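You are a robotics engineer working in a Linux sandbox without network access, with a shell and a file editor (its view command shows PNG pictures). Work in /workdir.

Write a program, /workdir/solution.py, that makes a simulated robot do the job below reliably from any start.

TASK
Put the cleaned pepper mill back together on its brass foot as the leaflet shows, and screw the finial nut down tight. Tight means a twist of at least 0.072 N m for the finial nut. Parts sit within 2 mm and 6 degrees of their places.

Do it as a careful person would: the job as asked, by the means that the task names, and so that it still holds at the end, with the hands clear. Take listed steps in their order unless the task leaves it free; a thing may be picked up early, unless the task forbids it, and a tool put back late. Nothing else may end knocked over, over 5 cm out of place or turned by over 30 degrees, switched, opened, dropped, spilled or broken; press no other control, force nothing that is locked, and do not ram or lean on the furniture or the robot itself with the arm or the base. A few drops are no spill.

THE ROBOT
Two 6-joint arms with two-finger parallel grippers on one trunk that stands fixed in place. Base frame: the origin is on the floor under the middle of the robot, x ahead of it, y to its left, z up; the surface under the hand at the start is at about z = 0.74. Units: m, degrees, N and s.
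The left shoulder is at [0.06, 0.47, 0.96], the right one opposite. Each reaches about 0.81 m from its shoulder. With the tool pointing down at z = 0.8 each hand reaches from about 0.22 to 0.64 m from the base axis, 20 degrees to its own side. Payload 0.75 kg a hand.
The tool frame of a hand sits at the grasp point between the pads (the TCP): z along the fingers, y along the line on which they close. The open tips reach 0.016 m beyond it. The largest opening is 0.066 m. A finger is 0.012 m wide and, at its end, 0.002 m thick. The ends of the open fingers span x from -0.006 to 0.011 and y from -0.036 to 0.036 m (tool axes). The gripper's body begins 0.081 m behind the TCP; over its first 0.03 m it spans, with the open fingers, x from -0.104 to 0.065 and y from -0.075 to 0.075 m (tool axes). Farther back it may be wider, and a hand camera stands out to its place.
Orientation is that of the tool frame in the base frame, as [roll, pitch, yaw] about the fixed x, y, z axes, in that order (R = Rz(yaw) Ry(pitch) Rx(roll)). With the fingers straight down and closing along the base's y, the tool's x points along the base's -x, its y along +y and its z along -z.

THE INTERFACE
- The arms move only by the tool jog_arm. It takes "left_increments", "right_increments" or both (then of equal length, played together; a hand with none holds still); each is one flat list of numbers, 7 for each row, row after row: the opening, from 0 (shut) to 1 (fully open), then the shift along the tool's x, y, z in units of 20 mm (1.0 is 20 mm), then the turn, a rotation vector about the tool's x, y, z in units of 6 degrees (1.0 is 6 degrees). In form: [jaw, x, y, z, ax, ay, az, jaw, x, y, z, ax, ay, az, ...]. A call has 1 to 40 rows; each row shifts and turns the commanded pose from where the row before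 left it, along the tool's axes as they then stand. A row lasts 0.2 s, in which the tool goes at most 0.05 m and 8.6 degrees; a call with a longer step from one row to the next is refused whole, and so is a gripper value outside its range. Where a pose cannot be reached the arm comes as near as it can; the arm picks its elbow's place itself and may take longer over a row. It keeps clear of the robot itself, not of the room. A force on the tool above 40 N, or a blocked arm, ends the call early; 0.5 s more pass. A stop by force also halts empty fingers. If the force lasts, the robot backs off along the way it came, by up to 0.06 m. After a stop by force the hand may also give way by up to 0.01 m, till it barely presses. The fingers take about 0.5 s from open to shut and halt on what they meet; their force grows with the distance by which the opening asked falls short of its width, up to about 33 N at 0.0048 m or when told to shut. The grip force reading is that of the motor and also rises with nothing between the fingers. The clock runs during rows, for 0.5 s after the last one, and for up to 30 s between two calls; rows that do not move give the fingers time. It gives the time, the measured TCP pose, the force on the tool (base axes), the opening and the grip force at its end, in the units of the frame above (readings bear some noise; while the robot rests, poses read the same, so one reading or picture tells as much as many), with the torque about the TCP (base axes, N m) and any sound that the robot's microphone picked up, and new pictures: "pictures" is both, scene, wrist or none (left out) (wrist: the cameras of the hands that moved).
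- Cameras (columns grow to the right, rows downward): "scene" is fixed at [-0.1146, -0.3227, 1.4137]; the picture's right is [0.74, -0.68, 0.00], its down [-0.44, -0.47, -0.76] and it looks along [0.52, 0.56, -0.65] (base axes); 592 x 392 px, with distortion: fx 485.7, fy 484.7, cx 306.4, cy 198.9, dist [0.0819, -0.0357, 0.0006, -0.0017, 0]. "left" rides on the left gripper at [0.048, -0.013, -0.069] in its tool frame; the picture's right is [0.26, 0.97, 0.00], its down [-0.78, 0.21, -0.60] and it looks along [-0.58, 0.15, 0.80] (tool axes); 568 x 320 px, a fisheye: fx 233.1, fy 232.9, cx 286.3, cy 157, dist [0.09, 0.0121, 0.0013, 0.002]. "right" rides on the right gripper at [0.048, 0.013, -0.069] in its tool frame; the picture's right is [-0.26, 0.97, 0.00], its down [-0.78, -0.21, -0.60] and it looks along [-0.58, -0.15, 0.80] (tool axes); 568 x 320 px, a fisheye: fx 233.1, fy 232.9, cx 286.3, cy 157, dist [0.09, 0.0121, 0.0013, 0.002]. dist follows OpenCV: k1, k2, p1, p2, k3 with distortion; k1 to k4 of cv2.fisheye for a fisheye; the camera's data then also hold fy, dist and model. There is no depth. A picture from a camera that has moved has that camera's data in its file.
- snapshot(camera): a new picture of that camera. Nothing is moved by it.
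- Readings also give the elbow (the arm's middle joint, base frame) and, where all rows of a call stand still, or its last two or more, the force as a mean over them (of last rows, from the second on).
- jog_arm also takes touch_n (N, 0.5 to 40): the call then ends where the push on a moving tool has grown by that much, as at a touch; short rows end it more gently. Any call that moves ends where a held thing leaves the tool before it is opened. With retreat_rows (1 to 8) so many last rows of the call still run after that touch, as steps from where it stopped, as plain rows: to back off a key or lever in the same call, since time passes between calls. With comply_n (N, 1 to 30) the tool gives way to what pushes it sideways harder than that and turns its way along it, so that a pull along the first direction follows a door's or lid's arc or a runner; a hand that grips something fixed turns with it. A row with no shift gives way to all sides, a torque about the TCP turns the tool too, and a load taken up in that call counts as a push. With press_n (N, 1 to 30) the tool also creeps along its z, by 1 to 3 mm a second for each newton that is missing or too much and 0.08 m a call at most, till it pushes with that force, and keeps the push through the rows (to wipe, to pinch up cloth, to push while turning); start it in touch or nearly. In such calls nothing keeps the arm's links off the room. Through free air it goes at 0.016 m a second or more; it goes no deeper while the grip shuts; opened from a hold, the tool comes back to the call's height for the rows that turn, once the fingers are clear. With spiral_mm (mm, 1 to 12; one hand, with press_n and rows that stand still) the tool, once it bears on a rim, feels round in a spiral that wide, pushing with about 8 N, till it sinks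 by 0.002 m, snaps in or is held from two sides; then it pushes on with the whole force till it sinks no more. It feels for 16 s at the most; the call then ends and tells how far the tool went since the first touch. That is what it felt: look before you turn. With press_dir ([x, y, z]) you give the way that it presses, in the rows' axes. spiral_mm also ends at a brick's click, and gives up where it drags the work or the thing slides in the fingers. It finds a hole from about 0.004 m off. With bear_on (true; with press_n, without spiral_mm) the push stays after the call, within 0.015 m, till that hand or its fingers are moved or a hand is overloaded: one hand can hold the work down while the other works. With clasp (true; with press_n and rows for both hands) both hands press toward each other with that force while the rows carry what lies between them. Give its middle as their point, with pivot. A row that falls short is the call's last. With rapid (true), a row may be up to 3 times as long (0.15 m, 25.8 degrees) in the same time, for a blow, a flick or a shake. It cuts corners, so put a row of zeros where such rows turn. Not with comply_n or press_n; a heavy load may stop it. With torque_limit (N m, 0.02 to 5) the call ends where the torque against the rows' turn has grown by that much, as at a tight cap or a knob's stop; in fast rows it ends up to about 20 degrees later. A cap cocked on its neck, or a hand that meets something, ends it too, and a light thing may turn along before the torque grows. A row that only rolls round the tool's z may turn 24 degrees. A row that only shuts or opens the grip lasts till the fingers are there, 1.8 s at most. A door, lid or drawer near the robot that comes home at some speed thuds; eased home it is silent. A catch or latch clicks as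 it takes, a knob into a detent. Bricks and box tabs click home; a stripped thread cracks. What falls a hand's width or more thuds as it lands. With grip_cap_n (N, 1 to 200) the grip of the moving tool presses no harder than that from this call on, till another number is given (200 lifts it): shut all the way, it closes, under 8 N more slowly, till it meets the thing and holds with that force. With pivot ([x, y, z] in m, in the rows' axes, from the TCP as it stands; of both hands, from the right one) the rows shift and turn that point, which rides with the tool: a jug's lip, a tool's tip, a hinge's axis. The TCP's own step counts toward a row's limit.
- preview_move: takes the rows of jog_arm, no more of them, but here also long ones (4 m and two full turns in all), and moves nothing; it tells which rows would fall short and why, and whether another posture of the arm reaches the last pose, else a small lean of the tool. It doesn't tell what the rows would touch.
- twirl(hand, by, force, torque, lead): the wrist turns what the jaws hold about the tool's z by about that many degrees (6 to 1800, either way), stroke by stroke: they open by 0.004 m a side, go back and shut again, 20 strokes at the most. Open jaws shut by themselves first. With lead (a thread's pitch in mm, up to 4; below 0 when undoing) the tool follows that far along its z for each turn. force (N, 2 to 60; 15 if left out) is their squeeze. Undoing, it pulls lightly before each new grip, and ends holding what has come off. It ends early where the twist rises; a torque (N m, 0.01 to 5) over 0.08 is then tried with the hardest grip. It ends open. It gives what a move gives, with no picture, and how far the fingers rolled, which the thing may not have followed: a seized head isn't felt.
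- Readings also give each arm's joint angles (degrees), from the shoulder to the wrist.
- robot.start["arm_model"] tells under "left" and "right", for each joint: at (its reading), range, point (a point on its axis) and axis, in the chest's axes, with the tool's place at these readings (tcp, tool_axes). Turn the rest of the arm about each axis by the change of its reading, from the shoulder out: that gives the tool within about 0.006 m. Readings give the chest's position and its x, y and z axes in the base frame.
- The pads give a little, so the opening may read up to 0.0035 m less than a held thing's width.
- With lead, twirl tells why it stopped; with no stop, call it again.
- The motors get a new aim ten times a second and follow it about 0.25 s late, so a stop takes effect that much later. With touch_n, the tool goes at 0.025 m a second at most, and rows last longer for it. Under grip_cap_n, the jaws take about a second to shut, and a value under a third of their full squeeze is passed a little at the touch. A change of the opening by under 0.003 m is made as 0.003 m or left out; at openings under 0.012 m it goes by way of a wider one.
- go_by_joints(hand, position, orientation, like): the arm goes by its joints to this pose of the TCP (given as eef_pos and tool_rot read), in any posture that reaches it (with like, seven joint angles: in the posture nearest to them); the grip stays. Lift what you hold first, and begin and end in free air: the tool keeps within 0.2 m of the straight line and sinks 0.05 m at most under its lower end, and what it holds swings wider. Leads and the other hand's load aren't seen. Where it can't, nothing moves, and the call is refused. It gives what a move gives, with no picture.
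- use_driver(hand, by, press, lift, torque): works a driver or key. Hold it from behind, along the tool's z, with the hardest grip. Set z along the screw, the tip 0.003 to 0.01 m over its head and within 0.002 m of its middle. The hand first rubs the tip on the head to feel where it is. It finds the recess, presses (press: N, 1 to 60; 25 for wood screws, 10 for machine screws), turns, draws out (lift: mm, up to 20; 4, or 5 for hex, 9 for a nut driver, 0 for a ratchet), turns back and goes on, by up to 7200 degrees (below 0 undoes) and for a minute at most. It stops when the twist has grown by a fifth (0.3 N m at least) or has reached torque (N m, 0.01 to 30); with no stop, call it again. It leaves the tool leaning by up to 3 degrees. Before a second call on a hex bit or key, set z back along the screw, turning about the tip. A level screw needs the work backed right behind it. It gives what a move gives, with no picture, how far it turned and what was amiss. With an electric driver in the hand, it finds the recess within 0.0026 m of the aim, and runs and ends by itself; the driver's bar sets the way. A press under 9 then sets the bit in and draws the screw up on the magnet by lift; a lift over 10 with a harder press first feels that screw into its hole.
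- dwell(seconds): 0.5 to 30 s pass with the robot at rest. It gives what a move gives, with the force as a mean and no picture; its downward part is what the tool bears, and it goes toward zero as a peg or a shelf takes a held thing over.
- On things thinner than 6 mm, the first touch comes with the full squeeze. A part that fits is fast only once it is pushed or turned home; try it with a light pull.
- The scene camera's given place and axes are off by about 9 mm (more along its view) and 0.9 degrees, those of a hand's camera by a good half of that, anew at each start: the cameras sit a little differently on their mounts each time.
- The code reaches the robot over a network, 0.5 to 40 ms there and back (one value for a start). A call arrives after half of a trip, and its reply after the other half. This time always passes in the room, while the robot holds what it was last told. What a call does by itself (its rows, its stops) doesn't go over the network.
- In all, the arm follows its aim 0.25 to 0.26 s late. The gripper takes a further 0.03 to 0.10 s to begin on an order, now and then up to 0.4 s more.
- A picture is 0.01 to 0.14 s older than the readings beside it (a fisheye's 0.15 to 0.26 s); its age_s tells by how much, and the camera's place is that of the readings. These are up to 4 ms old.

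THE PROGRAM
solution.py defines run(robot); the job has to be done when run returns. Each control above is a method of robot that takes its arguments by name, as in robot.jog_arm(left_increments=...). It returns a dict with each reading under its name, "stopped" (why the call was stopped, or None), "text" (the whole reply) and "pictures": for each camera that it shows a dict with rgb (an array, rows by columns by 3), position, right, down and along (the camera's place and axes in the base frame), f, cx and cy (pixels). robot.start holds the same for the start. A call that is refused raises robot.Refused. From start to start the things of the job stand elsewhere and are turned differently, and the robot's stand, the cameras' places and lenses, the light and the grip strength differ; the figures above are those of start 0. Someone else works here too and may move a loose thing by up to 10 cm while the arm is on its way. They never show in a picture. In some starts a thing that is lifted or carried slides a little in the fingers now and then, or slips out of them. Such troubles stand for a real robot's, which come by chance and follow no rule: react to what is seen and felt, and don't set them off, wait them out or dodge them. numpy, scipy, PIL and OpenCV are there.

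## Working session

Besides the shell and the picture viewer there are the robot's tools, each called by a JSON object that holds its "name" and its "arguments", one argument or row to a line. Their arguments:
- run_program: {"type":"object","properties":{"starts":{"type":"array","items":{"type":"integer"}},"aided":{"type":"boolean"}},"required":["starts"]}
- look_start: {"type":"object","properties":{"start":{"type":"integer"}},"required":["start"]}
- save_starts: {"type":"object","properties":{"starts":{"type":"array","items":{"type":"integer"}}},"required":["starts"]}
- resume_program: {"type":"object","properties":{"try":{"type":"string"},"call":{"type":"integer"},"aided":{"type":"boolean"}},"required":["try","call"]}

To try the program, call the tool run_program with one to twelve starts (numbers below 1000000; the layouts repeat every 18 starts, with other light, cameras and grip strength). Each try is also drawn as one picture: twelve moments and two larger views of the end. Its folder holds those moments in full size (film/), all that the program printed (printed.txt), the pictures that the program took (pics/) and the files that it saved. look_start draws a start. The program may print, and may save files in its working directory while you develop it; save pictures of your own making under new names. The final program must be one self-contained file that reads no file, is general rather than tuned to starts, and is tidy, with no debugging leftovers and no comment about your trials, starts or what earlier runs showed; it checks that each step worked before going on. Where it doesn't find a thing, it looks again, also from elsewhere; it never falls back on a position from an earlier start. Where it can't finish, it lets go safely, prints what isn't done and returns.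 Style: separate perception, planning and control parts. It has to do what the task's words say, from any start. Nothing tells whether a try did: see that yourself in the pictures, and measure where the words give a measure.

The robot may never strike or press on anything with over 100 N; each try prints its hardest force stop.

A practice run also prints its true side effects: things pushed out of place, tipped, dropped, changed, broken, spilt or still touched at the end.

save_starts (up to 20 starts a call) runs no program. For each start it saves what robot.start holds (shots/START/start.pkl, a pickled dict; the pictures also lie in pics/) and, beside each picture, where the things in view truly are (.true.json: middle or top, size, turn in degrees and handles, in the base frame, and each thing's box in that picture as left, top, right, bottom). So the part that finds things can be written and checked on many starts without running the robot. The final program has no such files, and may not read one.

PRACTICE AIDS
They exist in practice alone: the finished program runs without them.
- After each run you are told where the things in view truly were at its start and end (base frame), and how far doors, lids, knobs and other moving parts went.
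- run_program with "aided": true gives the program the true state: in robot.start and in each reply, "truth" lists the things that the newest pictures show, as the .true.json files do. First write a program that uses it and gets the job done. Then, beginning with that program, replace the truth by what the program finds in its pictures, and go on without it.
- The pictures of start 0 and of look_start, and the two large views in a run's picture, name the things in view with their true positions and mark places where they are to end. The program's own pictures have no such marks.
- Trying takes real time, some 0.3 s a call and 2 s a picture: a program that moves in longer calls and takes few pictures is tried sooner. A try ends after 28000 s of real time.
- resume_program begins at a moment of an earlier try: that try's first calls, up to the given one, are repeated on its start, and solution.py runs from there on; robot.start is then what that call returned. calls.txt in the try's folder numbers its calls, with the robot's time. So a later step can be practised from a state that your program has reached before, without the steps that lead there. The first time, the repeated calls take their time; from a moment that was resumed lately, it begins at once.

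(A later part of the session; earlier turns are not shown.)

{"name": "run_program", "arguments": {
  "starts": [69,70,71,72,73,74,75,76,77,78,79,80]
}}

```text
start 69: the program ran to its end; ended at 939 s after 640 calls; force stops 0; side effects: none; picture: runs/069_start69/film.png
truly, at the start (base frame, m): mill foot middle [0.333, 0.069, 0.807], turned 64.0 degrees; cone burr middle [0.305, -0.042, 0.749], turned 152.0 degrees; ring burr middle [0.3, -0.162, 0.747], turned 143.0 degrees; spring middle [0.482, -0.136, 0.748], turned 98.0 degrees; shaft guide middle [0.352, 0.204, 0.744], turned 22.0 degrees; tall barrel middle [0.28, 0.286, 0.764], turned 61.0 degrees; brass band middle [0.444, 0.154, 0.746], turned 131.0 degrees; short barrel middle [0.412, -0.202, 0.754], turned -117.0 degrees; drive plate middle [0.465, 0.061, 0.746], turned 123.0 degrees; mill head middle [0.487, 0.354, 0.756], turned 1.0 degrees; finial nut middle [0.399, -0.031, 0.75], turned 109.0 degrees; pepper mill leaflet middle [0.633, 0.105, 0.873], turned -91.0 degrees; blue napkin middle [0.35, -0.461, 0.759], its own corners [[0.266, -0.464, 0.75], [0.344, -0.569, 0.742], [0.392, -0.362, 0.76], [0.319, -0.343, 0.743]], 21% lying open
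truly, at the end (base frame, m): mill foot middle [0.248, 0.026, 0.807], turned -64.0 degrees; tall barrel middle [0.247, 0.026, 0.776], turned 3.0 degrees; brass band middle [0.247, 0.026, 0.8], turned 88.0 degrees; short barrel middle [0.246, 0.026, 0.815], turned 131.0 degrees; mill head middle [0.248, 0.026, 0.847], turned -20.0 degrees; finial nut middle [0.248, 0.026, 0.873], turned 80.0 degrees; blue napkin middle [0.35, -0.461, 0.759], its own corners [[0.266, -0.464, 0.75], [0.344, -0.569, 0.742], [0.392, -0.362, 0.76], [0.319, -0.343, 0.743]], 21% lying open
The mill is together and its nut is tight.

start 70: the program ran to its end; ended at 253 s after 191 calls; force stops 0; side effects: none; picture: runs/069_start70/film.png
truly, at the start (base frame, m): mill foot middle [0.296, 0.292, 0.807], turned 155.0 degrees; cone burr middle [0.219, 0.223, 0.749], turned 89.0 degrees; ring burr middle [0.344, 0.15, 0.747], turned -90.0 degrees; spring middle [0.217, 0.06, 0.748], turned 144.0 degrees; shaft guide middle [0.221, -0.033, 0.744], turned 74.0 degrees; tall barrel middle [0.279, 0.133, 0.764], turned 100.0 degrees; brass band middle [0.301, -0.163, 0.746], turned 91.0 degrees; short barrel middle [0.395, -0.102, 0.754], turned 176.0 degrees; drive plate middle [0.388, -0.256, 0.746], turned -105.0 degrees; mill head middle [0.423, 0.224, 0.756], turned 178.0 degrees; finial nut middle [0.431, 0.042, 0.75], turned 151.0 degrees; pepper mill leaflet middle [0.574, 0.04, 0.873], turned -90.0 degrees
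truly, at the end (base frame, m): mill foot middle [0.319, 0.01, 0.807], turned 118.0 degrees; cone burr middle [0.319, 0.011, 0.76], turned -153.0 degrees; ring burr middle [0.319, 0.01, 0.759], turned -162.0 degrees; spring middle [0.174, 0.027, 0.748], turned 150.0 degrees; shaft guide middle [0.221, -0.033, 0.744], turned 74.0 degrees; tall barrel middle [0.279, 0.133, 0.764], turned 100.0 degrees; brass band middle [0.301, -0.163, 0.746], turned 91.0 degrees; short barrel middle [0.395, -0.102, 0.754], turned 176.0 degrees; drive plate middle [0.388, -0.256, 0.746], turned -105.0 degrees; mill head middle [0.423, 0.224, 0.756], turned 178.0 degrees; finial nut middle [0.431, 0.042, 0.75], turned 151.0 degrees; blue napkin middle [0.3, -0.511, 0.759], its own corners [[0.216, -0.513, 0.75], [0.294, -0.619, 0.742], [0.342, -0.412, 0.76], [0.27, -0.393, 0.743]], 21% lying open; folded orange t-shirt middle [0.262, 0.715, 0.771], turned -89.0 degrees; folded orange t-shirt middle [0.265, 0.719, 0.75], turned -91.0 degrees
Trying again, since the spring is not where it was.
Trying again, since no hand can get at the spring.
Trying again, since no hand can get at the spring.
Trying again, since no hand can get at the spring.
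Trying again, since no hand can get at the spring.
Trying again, since no hand can get at the spring.
Trying again, since no hand can get at the spring.
Giving up, since no hand can get at the spring. Not done: fit the spring, fit the shaft guide, fit the tall barrel, fit the brass band, fit the short barrel, fit the drive plate, fit the mill head, fit the finial nut, tighten the nut.

start 71: the program ran to its end; ended at 1059 s after 723 calls; force stops 0; side effects: none; picture: runs/069_start71/film.png
truly, at the start (base frame, m): mill foot middle [0.44, 0.18, 0.807], turned 177.0 degrees; cone burr middle [0.527, 0.231, 0.749], turned 91.0 degrees; ring burr middle [0.411, -0.035, 0.747], turned 56.0 degrees; spring middle [0.51, 0.104, 0.748], turned -104.0 degrees; shaft guide middle [0.281, 0.044, 0.744], turned -2.0 degrees; tall barrel middle [0.384, 0.338, 0.764], turned 140.0 degrees; brass band middle [0.352, 0.181, 0.746], turned -128.0 degrees; short barrel middle [0.489, -0.127, 0.754], turned -91.0 degrees; drive plate middle [0.516, 0.051, 0.746], turned -116.0 degrees; mill head middle [0.482, 0.297, 0.756], turned -101.0 degrees; finial nut middle [0.268, 0.13, 0.75], turned -14.0 degrees; pepper mill leaflet middle [0.678, 0.152, 0.873], turned -88.0 degrees; blue napkin middle [0.4, -0.411, 0.759], its own corners [[0.316, -0.414, 0.75], [0.394, -0.519, 0.742], [0.442, -0.312, 0.76], [0.369, -0.293, 0.743]], 21% lying open
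truly, at the end (base frame, m): mill foot middle [0.423, 0.165, 0.807], turned 83.0 degrees; tall barrel middle [0.423, 0.165, 0.776], turned 38.0 degrees; brass band middle [0.423, 0.165, 0.8], turned 131.0 degrees; short barrel middle [0.423, 0.165, 0.815], turned -97.0 degrees; mill head middle [0.423, 0.165, 0.847], turned -165.0 degrees; finial nut middle [0.423, 0.165, 0.873], turned -100.0 degrees; blue napkin middle [0.4, -0.411, 0.759], its own corners [[0.316, -0.414, 0.75], [0.394, -0.519, 0.742], [0.442, -0.312, 0.76], [0.369, -0.293, 0.743]], 21% lying open
Trying again, since the short barrel is not where it was.
Trying again, since the short barrel is not where it was.
Trying again, since the left arm stopped: stopped in row 5 (left hand): the held thing left the tool; the commanded pose is now the measured one.
The mill is together and its nut is tight.

start 72: the program ran to its end; ended at 977 s after 675 calls; force stops 0; side effects: none; picture: runs/069_start72/film.png
truly, at the start (base frame, m): mill foot middle [0.406, 0.215, 0.807], turned 147.0 degrees; cone burr middle [0.49, 0.203, 0.749], turned 158.0 degrees; ring burr middle [0.307, 0.099, 0.747], turned 117.0 degrees; spring middle [0.526, 0.352, 0.748], turned -53.0 degrees; shaft guide middle [0.301, 0.209, 0.744], turned 18.0 degrees; tall barrel middle [0.31, 0.408, 0.764], turned -67.0 degrees; brass band middle [0.3, -0.099, 0.746], turned -149.0 degrees; short barrel middle [0.448, 0.016, 0.754], turned -85.0 degrees; drive plate middle [0.532, 0.047, 0.746], turned 134.0 degrees; mill head middle [0.452, 0.33, 0.756], turned -45.0 degrees; finial nut middle [0.528, 0.132, 0.75], turned -85.0 degrees; pepper mill leaflet middle [0.675, 0.217, 0.873], turned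 -91.0 degrees; blue napkin middle [0.4, -0.411, 0.759], its own corners [[0.316, -0.414, 0.75], [0.394, -0.519, 0.742], [0.442, -0.312, 0.76], [0.369, -0.293, 0.743]], 21% lying open
truly, at the end (base frame, m): mill foot middle [0.394, 0.208, 0.807], turned 40.0 degrees; tall barrel middle [0.394, 0.208, 0.776], turned 161.0 degrees; brass band middle [0.394, 0.209, 0.8], turned 137.0 degrees; short barrel middle [0.394, 0.209, 0.815], turned -27.0 degrees; mill head middle [0.394, 0.207, 0.847], turned 148.0 degrees; finial nut middle [0.394, 0.208, 0.873], turned -64.0 degrees; blue napkin middle [0.4, -0.411, 0.759], its own corners [[0.316, -0.414, 0.75], [0.394, -0.519, 0.742], [0.442, -0.312, 0.76], [0.369, -0.293, 0.743]], 21% lying open; folded orange t-shirt middle [0.362, 0.815, 0.771], turned -89.0 degrees; folded orange t-shirt middle [0.365, 0.819, 0.75], turned -91.0 degrees
The mill is together and its nut is tight.

start 73: the program ran to its end; ended at 1082 s after 718 calls; force stops 0; side effects: none; picture: runs/069_start73/film.png
truly, at the start (base frame, m): mill foot middle [0.447, 0.104, 0.807], turned -99.0 degrees; cone burr middle [0.224, 0.123, 0.749], turned 37.0 degrees; ring burr middle [0.237, 0.198, 0.747], turned -37.0 degrees; spring middle [0.423, -0.086, 0.748], turned -62.0 degrees; shaft guide middle [0.282, 0.063, 0.744], turned 82.0 degrees; tall barrel middle [0.318, 0.16, 0.764], turned -7.0 degrees; brass band middle [0.432, -0.024, 0.746], turned -116.0 degrees; short barrel middle [0.328, -0.104, 0.754], turned -179.0 degrees; drive plate middle [0.275, 0.286, 0.746], turned 174.0 degrees; mill head middle [0.372, 0.249, 0.756], turned -124.0 degrees; finial nut middle [0.412, 0.37, 0.75], turned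 13.0 degrees; pepper mill leaflet middle [0.614, 0.09, 0.873], turned -91.0 degrees
truly, at the end (base frame, m): mill foot middle [0.238, -0.025, 0.807], turned 158.0 degrees; tall barrel middle [0.239, -0.024, 0.776], turned -26.0 degrees; brass band middle [0.239, -0.024, 0.8], turned 128.0 degrees; short barrel middle [0.239, -0.024, 0.815], turned 58.0 degrees; mill head middle [0.239, -0.025, 0.847], turned -175.0 degrees; finial nut middle [0.238, -0.024, 0.873], turned -86.0 degrees; blue napkin middle [0.35, -0.461, 0.759], its own corners [[0.266, -0.464, 0.75], [0.344, -0.569, 0.742], [0.392, -0.362, 0.76], [0.319, -0.343, 0.743]], 21% lying open; folded orange t-shirt middle [0.312, 0.765, 0.771], turned -89.0 degrees; folded orange t-shirt middle [0.315, 0.769, 0.75], turned -91.0 degrees
Trying again, since the cone burr is not where it was.
The mill is together and its nut is tight.

start 74: the program ran to its end; ended at 1268 s after 842 calls; force stops 0; side effects: none; picture: runs/069_start74/film.png
truly, at the start (base frame, m): mill foot middle [0.493, 0.209, 0.807], turned 115.0 degrees; cone burr middle [0.395, 0.151, 0.749], turned 91.0 degrees; ring burr middle [0.36, 0.028, 0.747], turned -175.0 degrees; spring middle [0.429, 0.413, 0.748], turned -140.0 degrees; shaft guide middle [0.456, 0.123, 0.744], turned 46.0 degrees; tall barrel middle [0.327, 0.433, 0.764], turned 59.0 degrees; brass band middle [0.528, -0.114, 0.746], turned -92.0 degrees; short barrel middle [0.453, 0.047, 0.754], turned 5.0 degrees; drive plate middle [0.359, -0.078, 0.746], turned -168.0 degrees; mill head middle [0.312, 0.212, 0.756], turned -43.0 degrees; finial nut middle [0.423, 0.232, 0.75], turned 86.0 degrees; blue napkin middle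 [0.4, -0.411, 0.759], its own corners [[0.316, -0.413, 0.75], [0.394, -0.519, 0.742], [0.442, -0.312, 0.76], [0.37, -0.293, 0.743]], 21% lying open; pepper mill leaflet middle [0.674, 0.082, 0.873], turned -90.0 degrees
truly, at the end (base frame, m): mill foot middle [0.477, 0.205, 0.807], turned -57.0 degrees; tall barrel middle [0.477, 0.205, 0.776], turned -137.0 degrees; brass band middle [0.478, 0.205, 0.8], turned -3.0 degrees; short barrel middle [0.478, 0.205, 0.815], turned -144.0 degrees; mill head middle [0.477, 0.205, 0.847], turned 162.0 degrees; finial nut middle [0.477, 0.205, 0.873], turned 124.0 degrees; blue napkin middle [0.4, -0.411, 0.759], its own corners [[0.316, -0.413, 0.75], [0.394, -0.519, 0.742], [0.442, -0.312, 0.76], [0.37, -0.293, 0.743]], 21% lying open; folded orange t-shirt middle [0.362, 0.815, 0.771], turned -89.0 degrees; folded orange t-shirt middle [0.365, 0.82, 0.75], turned -91.0 degrees
Trying again, since the left arm stopped: stopped in row 1 (left hand): the held thing left the tool; the commanded pose is now the measured one.
Trying again, since a move leaves the left arm's reach.
The mill is together and its nut is tight.

start 75: the program ran to its end; ended at 1066 s after 717 calls; force stops 0; side effects: none; picture: runs/069_start75/film.png
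truly, at the start (base frame, m): mill foot middle [0.312, 0.234, 0.807], turned 97.0 degrees; cone burr middle [0.455, 0.169, 0.749], turned -139.0 degrees; ring burr middle [0.464, 0.065, 0.747], turned 124.0 degrees; spring middle [0.389, 0.148, 0.748], turned 145.0 degrees; shaft guide middle [0.404, -0.108, 0.744], turned 130.0 degrees; tall barrel middle [0.301, 0.396, 0.764], turned 47.0 degrees; brass band middle [0.41, -0.027, 0.746], turned -111.0 degrees; short barrel middle [0.522, -0.168, 0.754], turned -31.0 degrees; drive plate middle [0.405, 0.096, 0.746], turned -5.0 degrees; mill head middle [0.466, 0.294, 0.756], turned 30.0 degrees; finial nut middle [0.397, 0.34, 0.75], turned 149.0 degrees; pepper mill leaflet middle [0.673, 0.158, 0.873], turned -90.0 degrees
truly, at the end (base frame, m): mill foot middle [0.28, 0.003, 0.807], turned -28.0 degrees; tall barrel middle [0.28, 0.003, 0.776], turned -107.0 degrees; brass band middle [0.28, 0.004, 0.8], turned 150.0 degrees; short barrel middle [0.281, 0.004, 0.815], turned -108.0 degrees; mill head middle [0.28, 0.003, 0.847], turned -124.0 degrees; finial nut middle [0.28, 0.003, 0.873], turned -15.0 degrees; blue napkin middle [0.4, -0.411, 0.759], its own corners [[0.316, -0.414, 0.75], [0.394, -0.519, 0.742], [0.442, -0.312, 0.76], [0.369, -0.293, 0.743]], 21% lying open
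Trying again, since the left arm stopped: stopped in row 7 (left hand): the held thing left the tool; the commanded pose is now the measured one.
Trying again, since the left arm stopped: stopped in row 7 (left hand): the held thing left the tool; the commanded pose is now the measured one.
The mill is together and its nut is tight.

start 76: the program ran to its end; ended at 1045 s after 722 calls; force stops 0; side effects: none; picture: runs/069_start76/film.png
truly, at the start (base frame, m): mill foot middle [0.372, 0.28, 0.807], turned 112.0 degrees; cone burr middle [0.451, 0.042, 0.749], turned -145.0 degrees; ring burr middle [0.526, -0.053, 0.747], turned -147.0 degrees; spring middle [0.293, 0.36, 0.748], turned -134.0 degrees; shaft guide middle [0.31, 0.027, 0.744], turned -146.0 degrees; tall barrel middle [0.409, 0.154, 0.764], turned 142.0 degrees; brass band middle [0.344, -0.124, 0.746], turned -64.0 degrees; short barrel middle [0.448, -0.066, 0.754], turned -113.0 degrees; drive plate middle [0.445, -0.204, 0.746], turned -100.0 degrees; mill head middle [0.508, 0.13, 0.756], turned 167.0 degrees; finial nut middle [0.27, 0.306, 0.75], turned -65.0 degrees; pepper mill leaflet middle [0.683, 0.14, 0.873], turned -90.0 degrees
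truly, at the end (base frame, m): mill foot middle [0.368, 0.276, 0.807], turned 12.0 degrees; tall barrel middle [0.368, 0.276, 0.776], turned 58.0 degrees; brass band middle [0.368, 0.275, 0.8], turned -122.0 degrees; short barrel middle [0.367, 0.275, 0.815], turned -167.0 degrees; mill head middle [0.368, 0.276, 0.847], turned 91.0 degrees; finial nut middle [0.368, 0.276, 0.873], turned -118.0 degrees; blue napkin middle [0.4, -0.411, 0.759], its own corners [[0.316, -0.414, 0.75], [0.394, -0.519, 0.742], [0.442, -0.312, 0.76], [0.369, -0.293, 0.743]], 21% lying open; folded orange t-shirt middle [0.362, 0.815, 0.771], turned -89.0 degrees; folded orange t-shirt middle [0.365, 0.819, 0.75], turned -91.0 degrees
The mill is together and its nut is tight.

start 77: the program ran to its end; ended at 956 s after 658 calls; force stops 0; side effects: none; picture: runs/069_start77/film.png
truly, at the start (base frame, m): mill foot middle [0.563, -0.039, 0.807], turned 46.0 degrees; cone burr middle [0.435, 0.026, 0.749], turned 116.0 degrees; ring burr middle [0.48, 0.334, 0.747], turned 68.0 degrees; spring middle [0.492, 0.157, 0.748], turned 176.0 degrees; shaft guide middle [0.449, 0.263, 0.744], turned 70.0 degrees; tall barrel middle [0.561, 0.415, 0.764], turned 175.0 degrees; brass band middle [0.372, -0.081, 0.746], turned 94.0 degrees; short barrel middle [0.417, 0.098, 0.754], turned -79.0 degrees; drive plate middle [0.332, 0.079, 0.746], turned -112.0 degrees; mill head middle [0.513, 0.097, 0.756], turned -11.0 degrees; finial nut middle [0.519, 0.25, 0.75], turned -137.0 degrees; pepper mill leaflet middle [0.731, 0.221, 0.873], turned -91.0 degrees; blue napkin middle [0.45, -0.361, 0.759], its own corners [[0.366, -0.364, 0.75], [0.444, -0.469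, 0.742], [0.492, -0.262, 0.76], [0.419, -0.243, 0.743]], 21% lying open
truly, at the end (base frame, m): mill foot middle [0.335, 0.18, 0.807], turned -85.0 degrees; tall barrel middle [0.335, 0.179, 0.776], turned 92.0 degrees; brass band middle [0.335, 0.179, 0.8], turned 23.0 degrees; short barrel middle [0.335, 0.179, 0.815], turned 176.0 degrees; mill head middle [0.335, 0.179, 0.847], turned -115.0 degrees; finial nut middle [0.335, 0.18, 0.873], turned 145.0 degrees; blue napkin middle [0.45, -0.361, 0.759], its own corners [[0.366, -0.364, 0.75], [0.444, -0.469, 0.742], [0.492, -0.262, 0.76], [0.419, -0.243, 0.743]], 21% lying open
The mill is together and its nut is tight.

start 78: the program ran to its end; ended at 1049 s after 711 calls; force stops 0; side effects: none; picture: runs/069_start78/film.png
truly, at the start (base frame, m): mill foot middle [0.349, -0.084, 0.807], turned -136.0 degrees; cone burr middle [0.37, 0.352, 0.749], turned -124.0 degrees; ring burr middle [0.258, -0.079, 0.747], turned -57.0 degrees; spring middle [0.471, 0.005, 0.748], turned -127.0 degrees; shaft guide middle [0.558, -0.172, 0.744], turned 101.0 degrees; tall barrel middle [0.295, 0.32, 0.764], turned 92.0 degrees; brass band middle [0.345, -0.191, 0.746], turned 60.0 degrees; short barrel middle [0.342, 0.057, 0.754], turned -90.0 degrees; drive plate middle [0.445, 0.074, 0.746], turned -62.0 degrees; mill head middle [0.248, 0.191, 0.756], turned 179.0 degrees; finial nut middle [0.4, 0.246, 0.75], turned -111.0 degrees; pepper mill leaflet middle [0.626, 0.086, 0.873], turned -91.0 degrees; blue napkin middle [0.35, -0.461, 0.759], its own corners [[0.266, -0.464, 0.75], [0.344, -0.569, 0.742], [0.392, -0.362, 0.76], [0.319, -0.343, 0.743]], 21% lying open
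truly, at the end (base frame, m): mill foot middle [0.225, 0.017, 0.807], turned 159.0 degrees; tall barrel middle [0.225, 0.017, 0.776], turned 24.0 degrees; brass band middle [0.225, 0.018, 0.8], turned -67.0 degrees; short barrel middle [0.226, 0.019, 0.815], turned -115.0 degrees; mill head middle [0.225, 0.017, 0.847], turned -118.0 degrees; finial nut middle [0.225, 0.017, 0.873], turned 158.0 degrees; blue napkin middle [0.35, -0.461, 0.759], its own corners [[0.266, -0.464, 0.75], [0.344, -0.569, 0.742], [0.392, -0.362, 0.76], [0.319, -0.343, 0.743]], 21% lying open; folded orange t-shirt middle [0.312, 0.765, 0.771], turned -89.0 degrees; folded orange t-shirt middle [0.315, 0.769, 0.75], turned -91.0 degrees
The mill is together and its nut is tight.

start 79: the program ran to its end; ended at 1219 s after 821 calls; force stops 0; side effects: none; picture: runs/069_start79/film.png
truly, at the start (base frame, m): mill foot middle [0.461, 0.131, 0.807], turned 164.0 degrees; cone burr middle [0.287, 0.087, 0.749], turned -9.0 degrees; ring burr middle [0.41, -0.006, 0.747], turned -31.0 degrees; spring middle [0.544, 0.133, 0.748], turned -127.0 degrees; shaft guide middle [0.338, 0.049, 0.744], turned -16.0 degrees; tall barrel middle [0.381, 0.217, 0.764], turned 94.0 degrees; brass band middle [0.302, -0.151, 0.746], turned -91.0 degrees; short barrel middle [0.426, -0.171, 0.754], turned -139.0 degrees; drive plate middle [0.538, -0.116, 0.746], turned 119.0 degrees; mill head middle [0.329, 0.316, 0.756], turned 150.0 degrees; finial nut middle [0.523, 0.22, 0.75], turned -154.0 degrees; pepper mill leaflet middle [0.679, 0.126, 0.873], turned -91.0 degrees; blue napkin middle [0.4, -0.411, 0.759], its own corners [[0.316, -0.414, 0.75], [0.394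, -0.519, 0.742], [0.442, -0.312, 0.76], [0.369, -0.293, 0.743]], 21% lying open
truly, at the end (base frame, m): mill foot middle [0.304, -0.052, 0.807], turned 46.0 degrees; tall barrel middle [0.303, -0.052, 0.776], turned -115.0 degrees; brass band middle [0.303, -0.052, 0.8], turned -160.0 degrees; short barrel middle [0.303, -0.052, 0.815], turned 167.0 degrees; mill head middle [0.303, -0.051, 0.847], turned 178.0 degrees; finial nut middle [0.304, -0.052, 0.873], turned 71.0 degrees; blue napkin middle [0.4, -0.411, 0.759], its own corners [[0.316, -0.414, 0.75], [0.394, -0.519, 0.742], [0.442, -0.312, 0.76], [0.369, -0.293, 0.743]], 21% lying open
Trying again, since the cone burr is not where it was.
Trying again, since the spring doesn't go over the shaft.
Trying again, since the mill foot is not where it was.
Trying again, since the mill foot is not where it was.
The mill is together and its nut is tight.

start 80: the program ran to its end; ended at 950 s after 631 calls; force stops 0; side effects: none; picture: runs/069_start80/film.png
truly, at the start (base frame, m): mill foot middle [0.292, 0.102, 0.807], turned 14.0 degrees; cone burr middle [0.238, 0.218, 0.749], turned 63.0 degrees; ring burr middle [0.418, 0.163, 0.747], turned -15.0 degrees; spring middle [0.482, 0.246, 0.748], turned 3.0 degrees; shaft guide middle [0.316, -0.088, 0.744], turned -21.0 degrees; tall barrel middle [0.316, 0.315, 0.764], turned 85.0 degrees; brass band middle [0.446, 0.072, 0.746], turned -176.0 degrees; short barrel middle [0.382, -0.195, 0.754], turned 82.0 degrees; drive plate middle [0.453, -0.032, 0.746], turned -108.0 degrees; mill head middle [0.519, 0.369, 0.756], turned -113.0 degrees; finial nut middle [0.405, 0.29, 0.75], turned 95.0 degrees; pepper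 mill leaflet middle [0.624, 0.09, 0.873], turned -90.0 degrees
truly, at the end (base frame, m): mill foot middle [0.219, -0.001, 0.807], turned -78.0 degrees; tall barrel middle [0.218, -0.001, 0.776], turned 14.0 degrees; brass band middle [0.218, -0.001, 0.8], turned 139.0 degrees; short barrel middle [0.218, -0.001, 0.815], turned -64.0 degrees; mill head middle [0.219, -0.001, 0.847], turned -144.0 degrees; finial nut middle [0.219, -0.001, 0.873], turned -22.0 degrees; blue napkin middle [0.35, -0.461, 0.759], its own corners [[0.266, -0.464, 0.75], [0.344, -0.569, 0.742], [0.392, -0.362, 0.76], [0.319, -0.343, 0.743]], 21% lying open
The mill is together and its nut is tight.
```

View /workdir/runs/069_start70/film.png

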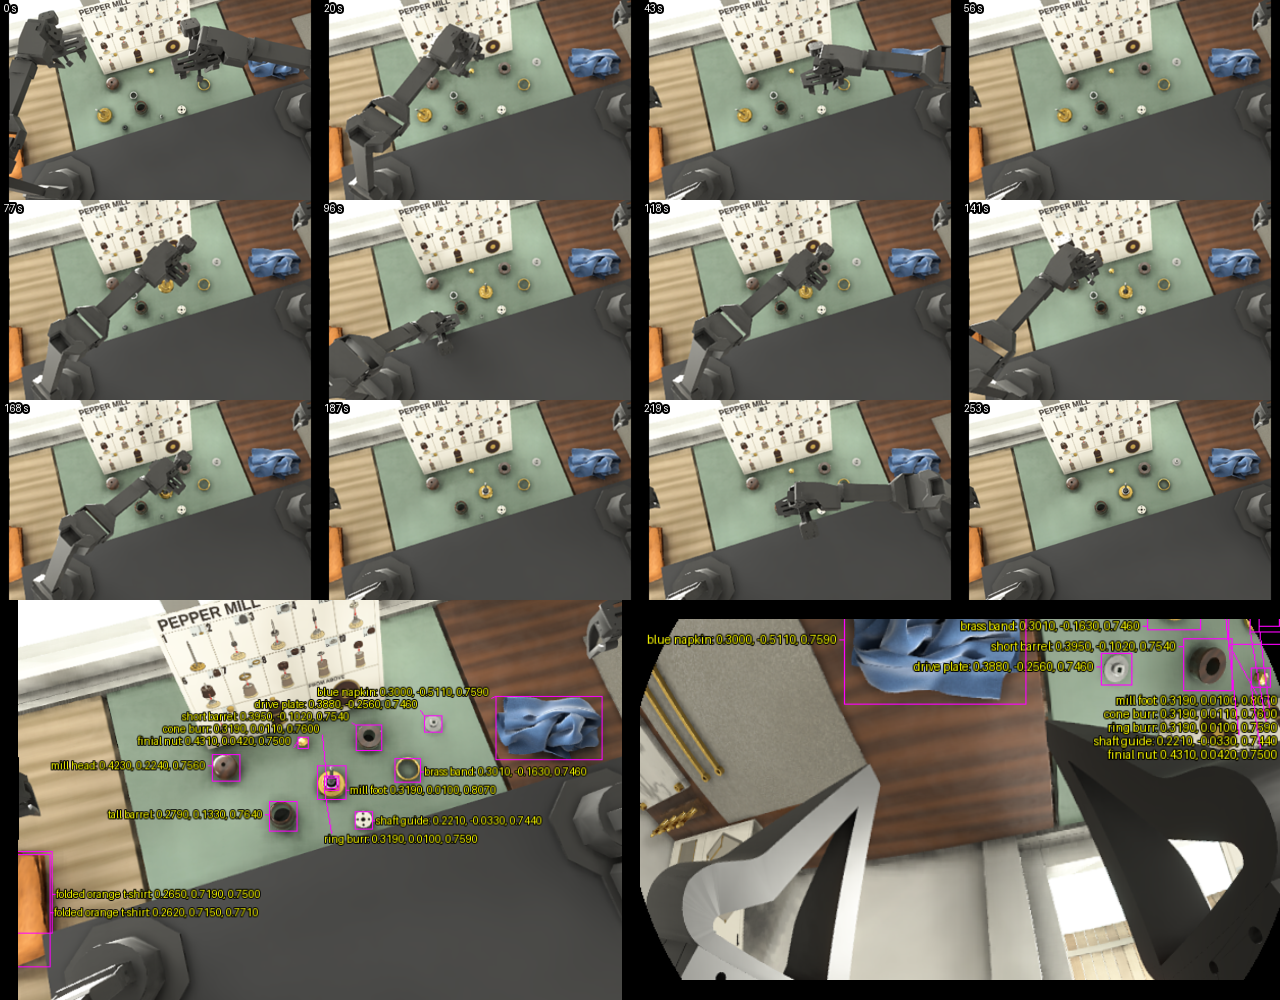

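View /workdir/runs/069_start80/film.png

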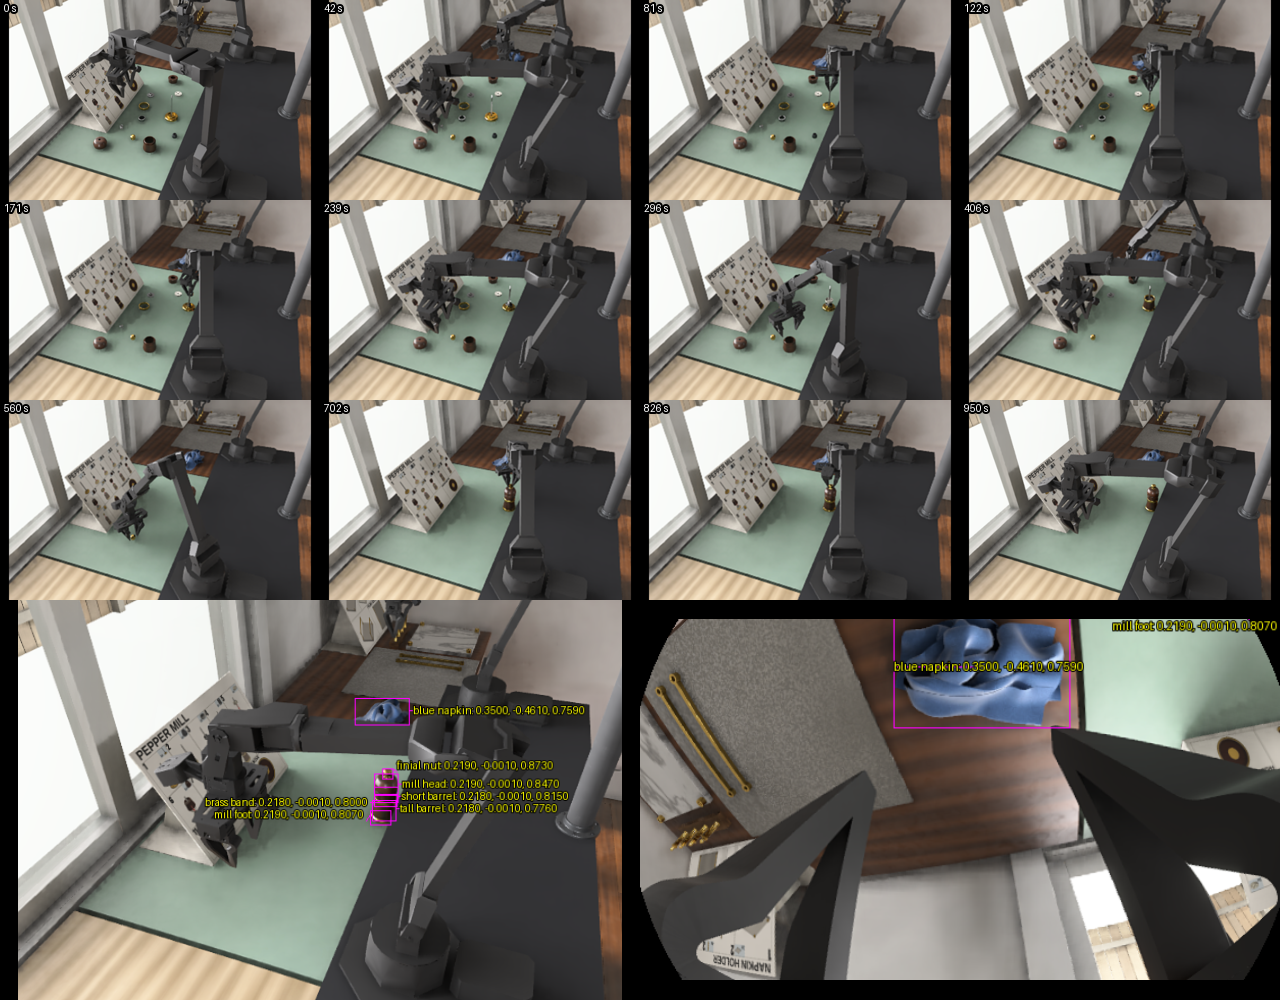

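```bash
cd /workdir; ls -d runs/05[89]* runs/06*; for d in runs/05[89]* runs/06[0-7]*; do echo "== $d"; cut -c1-260 $d/printed.txt | head -24; done | head -220
```

```text
runs/058_start56
runs/058_start57
runs/058_start59
runs/059_start59
runs/060_start63
runs/060_start64
runs/060_start65
runs/060_start66
runs/060_start67
runs/060_start68
runs/061_start65
runs/061_start66
runs/062_start66
runs/063_start66
runs/064_start65
runs/065_start65
runs/066_start65
runs/067_start65
runs/068_start66
runs/069_start69
runs/069_start70
runs/069_start71
runs/069_start72
runs/069_start73
runs/069_start74
runs/069_start75
runs/069_start76
runs/069_start77
runs/069_start78
runs/069_start79
runs/069_start80
== runs/058_start56
172 Trying again, since the spring is not where it was.
332 Trying again, since the brass band is not where it was.
350 Trying again, since the brass band is not where it was.
  ! 880 tighten/stroke/roll ['stopped in row 4 (left hand): the torque grew by the amount asked; the commanded pose is now the measured one']
  ! 963 tighten/draw_tight/twist/roll ['stopped in row 13 (left hand): the torque grew by the amount asked; the commanded pose is now the measured one']
  ! 1203 tighten/draw_tight/twist/roll ['stopped in row 25 (left hand): the torque grew by the amount asked; the commanded pose is now the measured one']
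1220 The mill is together and its nut is tight.
calls 824
== runs/058_start57
250 Trying again, since the shaft guide is not where it was.
  ! 797 tighten/stroke/roll ['stopped in row 23 (left hand): the torque grew by the amount asked; the commanded pose is now the measured one']
  ! 884 tighten/draw_tight/twist/roll ['stopped in row 7 (left hand): the torque grew by the amount asked; the commanded pose is now the measured one']
  ! 910 tighten/draw_tight/twist/roll ['stopped in row 3 (left hand): the torque grew by the amount asked; the commanded pose is now the measured one']
  ! 940 tighten/draw_tight/twist/roll ['stopped in row 5 (left hand): the torque grew by the amount asked; the commanded pose is now the measured one']
  ! 970 tighten/draw_tight/twist/roll ['stopped in row 7 (left hand): the torque grew by the amount asked; the commanded pose is now the measured one']
  ! 1002 tighten/draw_tight/twist/roll ['stopped in row 11 (left hand): the torque grew by the amount asked; the commanded pose is now the measured one']
  ! 1011 tighten/draw_tight/twist/roll ['stopped in row 19 (left hand): the held thing left the tool; the commanded pose is now the measured one']
1011 Trying again, since the left arm stopped: stopped in row 19 (left hand): the held thing left the tool; the commanded pose is now the measured one.
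1037 The mill is together and its nut is tight.
calls 715
== runs/058_start59
  ! 817 tighten/stroke/roll ['stopped in row 22 (left hand): the torque grew by the amount asked; the commanded pose is now the measured one']
  ! 871 tighten/draw_tight/twist/roll ['stopped in row 9 (left hand): the torque grew by the amount asked; the commanded pose is now the measured one']
  ! 901 tighten/draw_tight/twist/roll ['stopped in row 9 (left hand): the torque grew by the amount asked; the commanded pose is now the measured one']
  ! 933 tighten/draw_tight/twist/roll ['stopped in row 9 (left hand): the torque grew by the amount asked; the commanded pose is now the measured one']
  ! 963 tighten/draw_tight/twist/roll ['stopped in row 8 (left hand): the torque grew by the amount asked; the commanded pose is now the measured one']
1016 The mill is together and its nut is tight.
calls 698
== runs/059_start59
{'stopped': None, 'time': 209.0, 'left_eef_pos': [0.4937, 0.1518, 0.7604], 'left_tool_rot': [-179.8, 1.3, 114.8], 'left_ft_force': [-9.6, 6.6, 3.0], 'left_ft_torque': [0.13, 0.03, 0.12], 'left_finger_gap': 0.032, 'left_grip_force': 0.0, 'left_joint angles': [3
== runs/060_start63
The mill is together and its nut is tight.
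== runs/060_start64
The mill is together and its nut is tight.
== runs/060_start65
Trying again, since the cone burr is not where it was.
Trying again, since no hand can get at the cone burr.
Trying again, since no hand can get at the cone burr.
Trying again, since no hand can get at the cone burr.
Trying again, since no hand can get at the cone burr.
Trying again, since no hand can get at the cone burr.
Trying again, since no hand can get at the cone burr.
Giving up, since no hand can get at the cone burr. Not done: fit the cone burr, fit the ring burr, fit the spring, fit the shaft guide, fit the tall barrel, fit the brass band, fit the short barrel, fit the drive plate, fit the mill head, fit the finial nut, t
== runs/060_start66
Trying again, since the left arm stopped: stopped in row 2 (left hand): the held thing left the tool; the commanded pose is now the measured one.
Trying again, since the mill foot is not where it was.
Trying again, since the left arm stopped: stopped in row 20 (left hand): the held thing left the tool; the commanded pose is now the measured one.
Trying again, since the left arm stopped: stopped in row 25 (left hand): the held thing left the tool; the commanded pose is now the measured one.
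Trying again, since the mill foot is not where it was.
Trying again, since the mill foot is not where it was.
Trying again, since the left arm stopped: stopped in row 24 (left hand): the held thing left the tool; the commanded pose is now the measured one.
Giving up, since the mill foot is not where it was. Not done: tighten the nut.
== runs/060_start67
Trying again, since the shaft guide is not where it was.
The mill is together and its nut is tight.
== runs/060_start68
Trying again, since the drive plate doesn't go over the shaft.
The mill is together and its nut is tight.
== runs/061_start65
491 Trying again, since the drive plate doesn't go over the shaft.
  ! 851 tighten/stroke/roll ['stopped in row 24 (left hand): the torque grew by the amount asked; the commanded pose is now the measured one']
  ! 904 tighten/draw_tight/twist/roll ['stopped in row 6 (left hand): the torque grew by the amount asked; the commanded pose is now the measured one']
  ! 936 tighten/draw_tight/twist/roll ['stopped in row 5 (left hand): the torque grew by the amount asked; the commanded pose is now the measured one']
  ! 969 tighten/draw_tight/twist/roll ['stopped in row 6 (left hand): the torque grew by the amount asked; the commanded pose is now the measured one']
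  ! 998 tighten/draw_tight/twist/roll ['stopped in row 5 (left hand): the torque grew by the amount asked; the commanded pose is now the measured one']
  ! 1030 tighten/draw_tight/twist/roll ['stopped in row 6 (left hand): the torque grew by the amount asked; the commanded pose is now the measured one']
1055 The mill is together and its nut is tight.
calls 709
== runs/061_start66
  ! 792 tighten/stroke/roll ['stopped in row 20 (left hand): the torque grew by the amount asked; the commanded pose is now the measured one']
  ! 944 tighten/draw_tight/twist/roll ['stopped in row 15 (left hand): the torque grew by the amount asked; the commanded pose is now the measured one']
  ! 974 tighten/draw_tight/twist/roll ['stopped in row 7 (left hand): the torque grew by the amount asked; the commanded pose is now the measured one']
1088 The mill is together and its nut is tight.
calls 726
== runs/062_start66
time: 799.4
left_eef_pos: [0.4389, 0.1853, 0.8858]
left_tool_rot: [-179.1, 0.8, -57.4]
left_ft_force: [5.6, -3.2, -0.7]
left_ft_torque: [0.0, 0.15, 0.14]
left_finger_gap: 0.0385
left_grip_force: 0.0
left_joint angles: [37.4, 28.7, 0.0, 82.7, -1.1, 69.1, 160.3]
left_elbow: [0.2161, 0.351, 1.195]
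right_eef_pos: [0.3254, -0.4656, 1.0401]
right_tool_rot: [176.2, -1.8, 173.9]
right_ft_force: [-0.3, -0.3, -0.1]
right_ft_torque: [0.0, -0.03, 0.0]
right_finger_gap: 0.066
right_grip_force: 0.1
right_joint angles: [-2.0, -16.5, 0.0, 111.4, 3.9, 86.7, 3.8]
right_elbow: [0.0319, -0.4693, 1.2651]
chest position: [0.0, -0.0, 0.9599]
chest axes: [[1.0, 0.0, 0.0], [0.0, 1.0, 0.0], [0.0, 0.0, 1.0]]
free [0.11, 0.15, 0.14, 0.18, 0.16, 0.15, 0.05, 0.14] 0.139
drag [0.24, 0.16, 0.1, 0.22, 0.22, 0.24, 0.27, 0.27, 0.29] 0.23 A0 s0 fz 17.6
grip 19.6 0.0208 A0 s0
0.25/0.7 A3 s0 (0.2,0.0,g20.8) | 0.20/0.6 A6 s0 (0.1,0.3,g20.8) | 0.26/0.3 A9 s0 (0.2,0.4,g20.8) | 0.22/0.6 A12 s0 (0.2,0.5,g20.8) | 0.35/0.8 A14 s0 (0.3,0.6,g20.8) | 0.24/0.5 A17 s1 (0.3,0.7,g20.8) | 0.21/0.7 A19 s1 (0.5,0.8,g20.8) | 0.35/1.0 A22 s1 (0.5,0.8,
end A33 s2
== runs/063_start66
grip 20.0 0.0208 A0 s0
0.23/0.3 A1 s0 (-0.5,-0.1,g20.5) | 0.22/0.6 A1 s0 (-0.4,0.0,g20.3) | 0.23/0.5 A4 s0 (-0.4,0.1,g20.3) | 0.25/0.5 A7 s0 (-0.0,-0.1,g20.3) | 0.33/0.8 A11 s0 (-0.3,-0.1,g20.3) | 0.30/0.7 A15 s0 (-0.1,0.0,g20.3) | 0.22/0.7 A18 s1 (-0.1,0.0,g20.3) | 0.37/1.0 A21 s1 
end A33 s2
grip 20.4 0.0208 A34 s1
0.19/0.7 A33 s2 (-0.0,0.2,g20.3) | 0.34/1.0 A33 s2 (0.1,0.3,g20.3) | 0.34/1.0 A35 s2 (0.4,0.6,g20.3) | 0.33/0.9 A39 s2 (0.6,0.7,g20.3) | 0.38/1.0 A42 s2 (0.8,0.9,g20.3) | 0.30/0.8 A44 s3 (1.0,1.1,g20.3) | 0.38/0.7 A47 s3 (1.5,1.3,g20.3) | 0.35/1.0 A50 s4 (1.6,
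end A56 s6
grip 19.2 0.0203 A57 s5
0.28/0.5 A57 s7 (0.2,0.8,g20.3) | 0.33/0.8 A59 s8 (0.4,1.2,g20.3) | 0.36/0.6 A60 s10 (0.7,1.4,g20.3) | 0.34/0.8 A62 s11 (0.9,1.7,g20.3) | 0.37/0.7 A65 s12 (1.1,2.0,g20.5) | 0.34/0.7 A65 s13 (2.1,2.1,g20.5) | 0.30/0.7 A67 s13 (2.5,2.4,g20.8) | 0.28/0.9 A67 s14 
end A67 s15
grip 20.1 0.0211 A67 s15
0.26/0.8 A67 s15 (0.2,0.2,g21.1) | 0.32/0.8 A68 s15 (0.2,0.4,g21.1) | 0.31/0.7 A68 s15 (0.6,0.5,g20.8) | 0.28/0.5 A67 s16 (1.2,0.2,g20.5) | 0.28/0.5 A67 s16 (1.7,0.4,g20.3) | 0.32/0.9 A68 s16 (2.4,0.8,g20.3) | 0.41/0.8 A68 s19 (2.8,1.8,g20.3) | 0.35/0.5 A69 s1
end A71 s20
calls 674
== runs/064_start65
Mark(place=array([0.2, 0.2, 0.7]))
81 Trying again, since the cone burr is not where it was.
97 Trying again, since no hand gets near the cone burr.
ENDED Trouble('no hand gets near the cone burr') [('fetch', 1769), ('stand_up', 1755), ('g', 59), ('examine', 1652)]
calls 79
== runs/065_start65
Mark(place=array([0.2, 0.2, 0.7]))
81 Trying again, since the cone burr is not where it was.
119 Trying again, since the fingers have missed the cone burr.
ENDED Trouble('no hand can get at the cone burr') [('fetch', 1770), ('stand_up', 1761), ('get_at', 1743), ('hindrance', 1149)]
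calls 98
== runs/066_start65
Mark(place=array([0.2, 0.2, 0.7]))
81 Trying again, since the cone burr is not where it was.
  ! 113 fetch/take/line ["left hand out of reach, approached as far as the arm can: row 4 (row 4: the arm would meet the robot's body; s"]
113 Trying again, since the left arm stopped: out of reach.
  ! 177 fetch/take/close_on/trim ["left hand out of reach, approached as far as the arm can: row 1 (row 1: the arm would meet the robot's body; s"]
ENDED Trouble('the left arm stopped: out of reach') [('trim', 1498), ('follow', 1415), ('_send', 29), ('send', 1398)]
calls 124
== runs/067_start65
ring burr held ring burr 0.0307 [-165.8   50. ]
fetched ring burr left
spring no hand can get at the spring
calls 111
```

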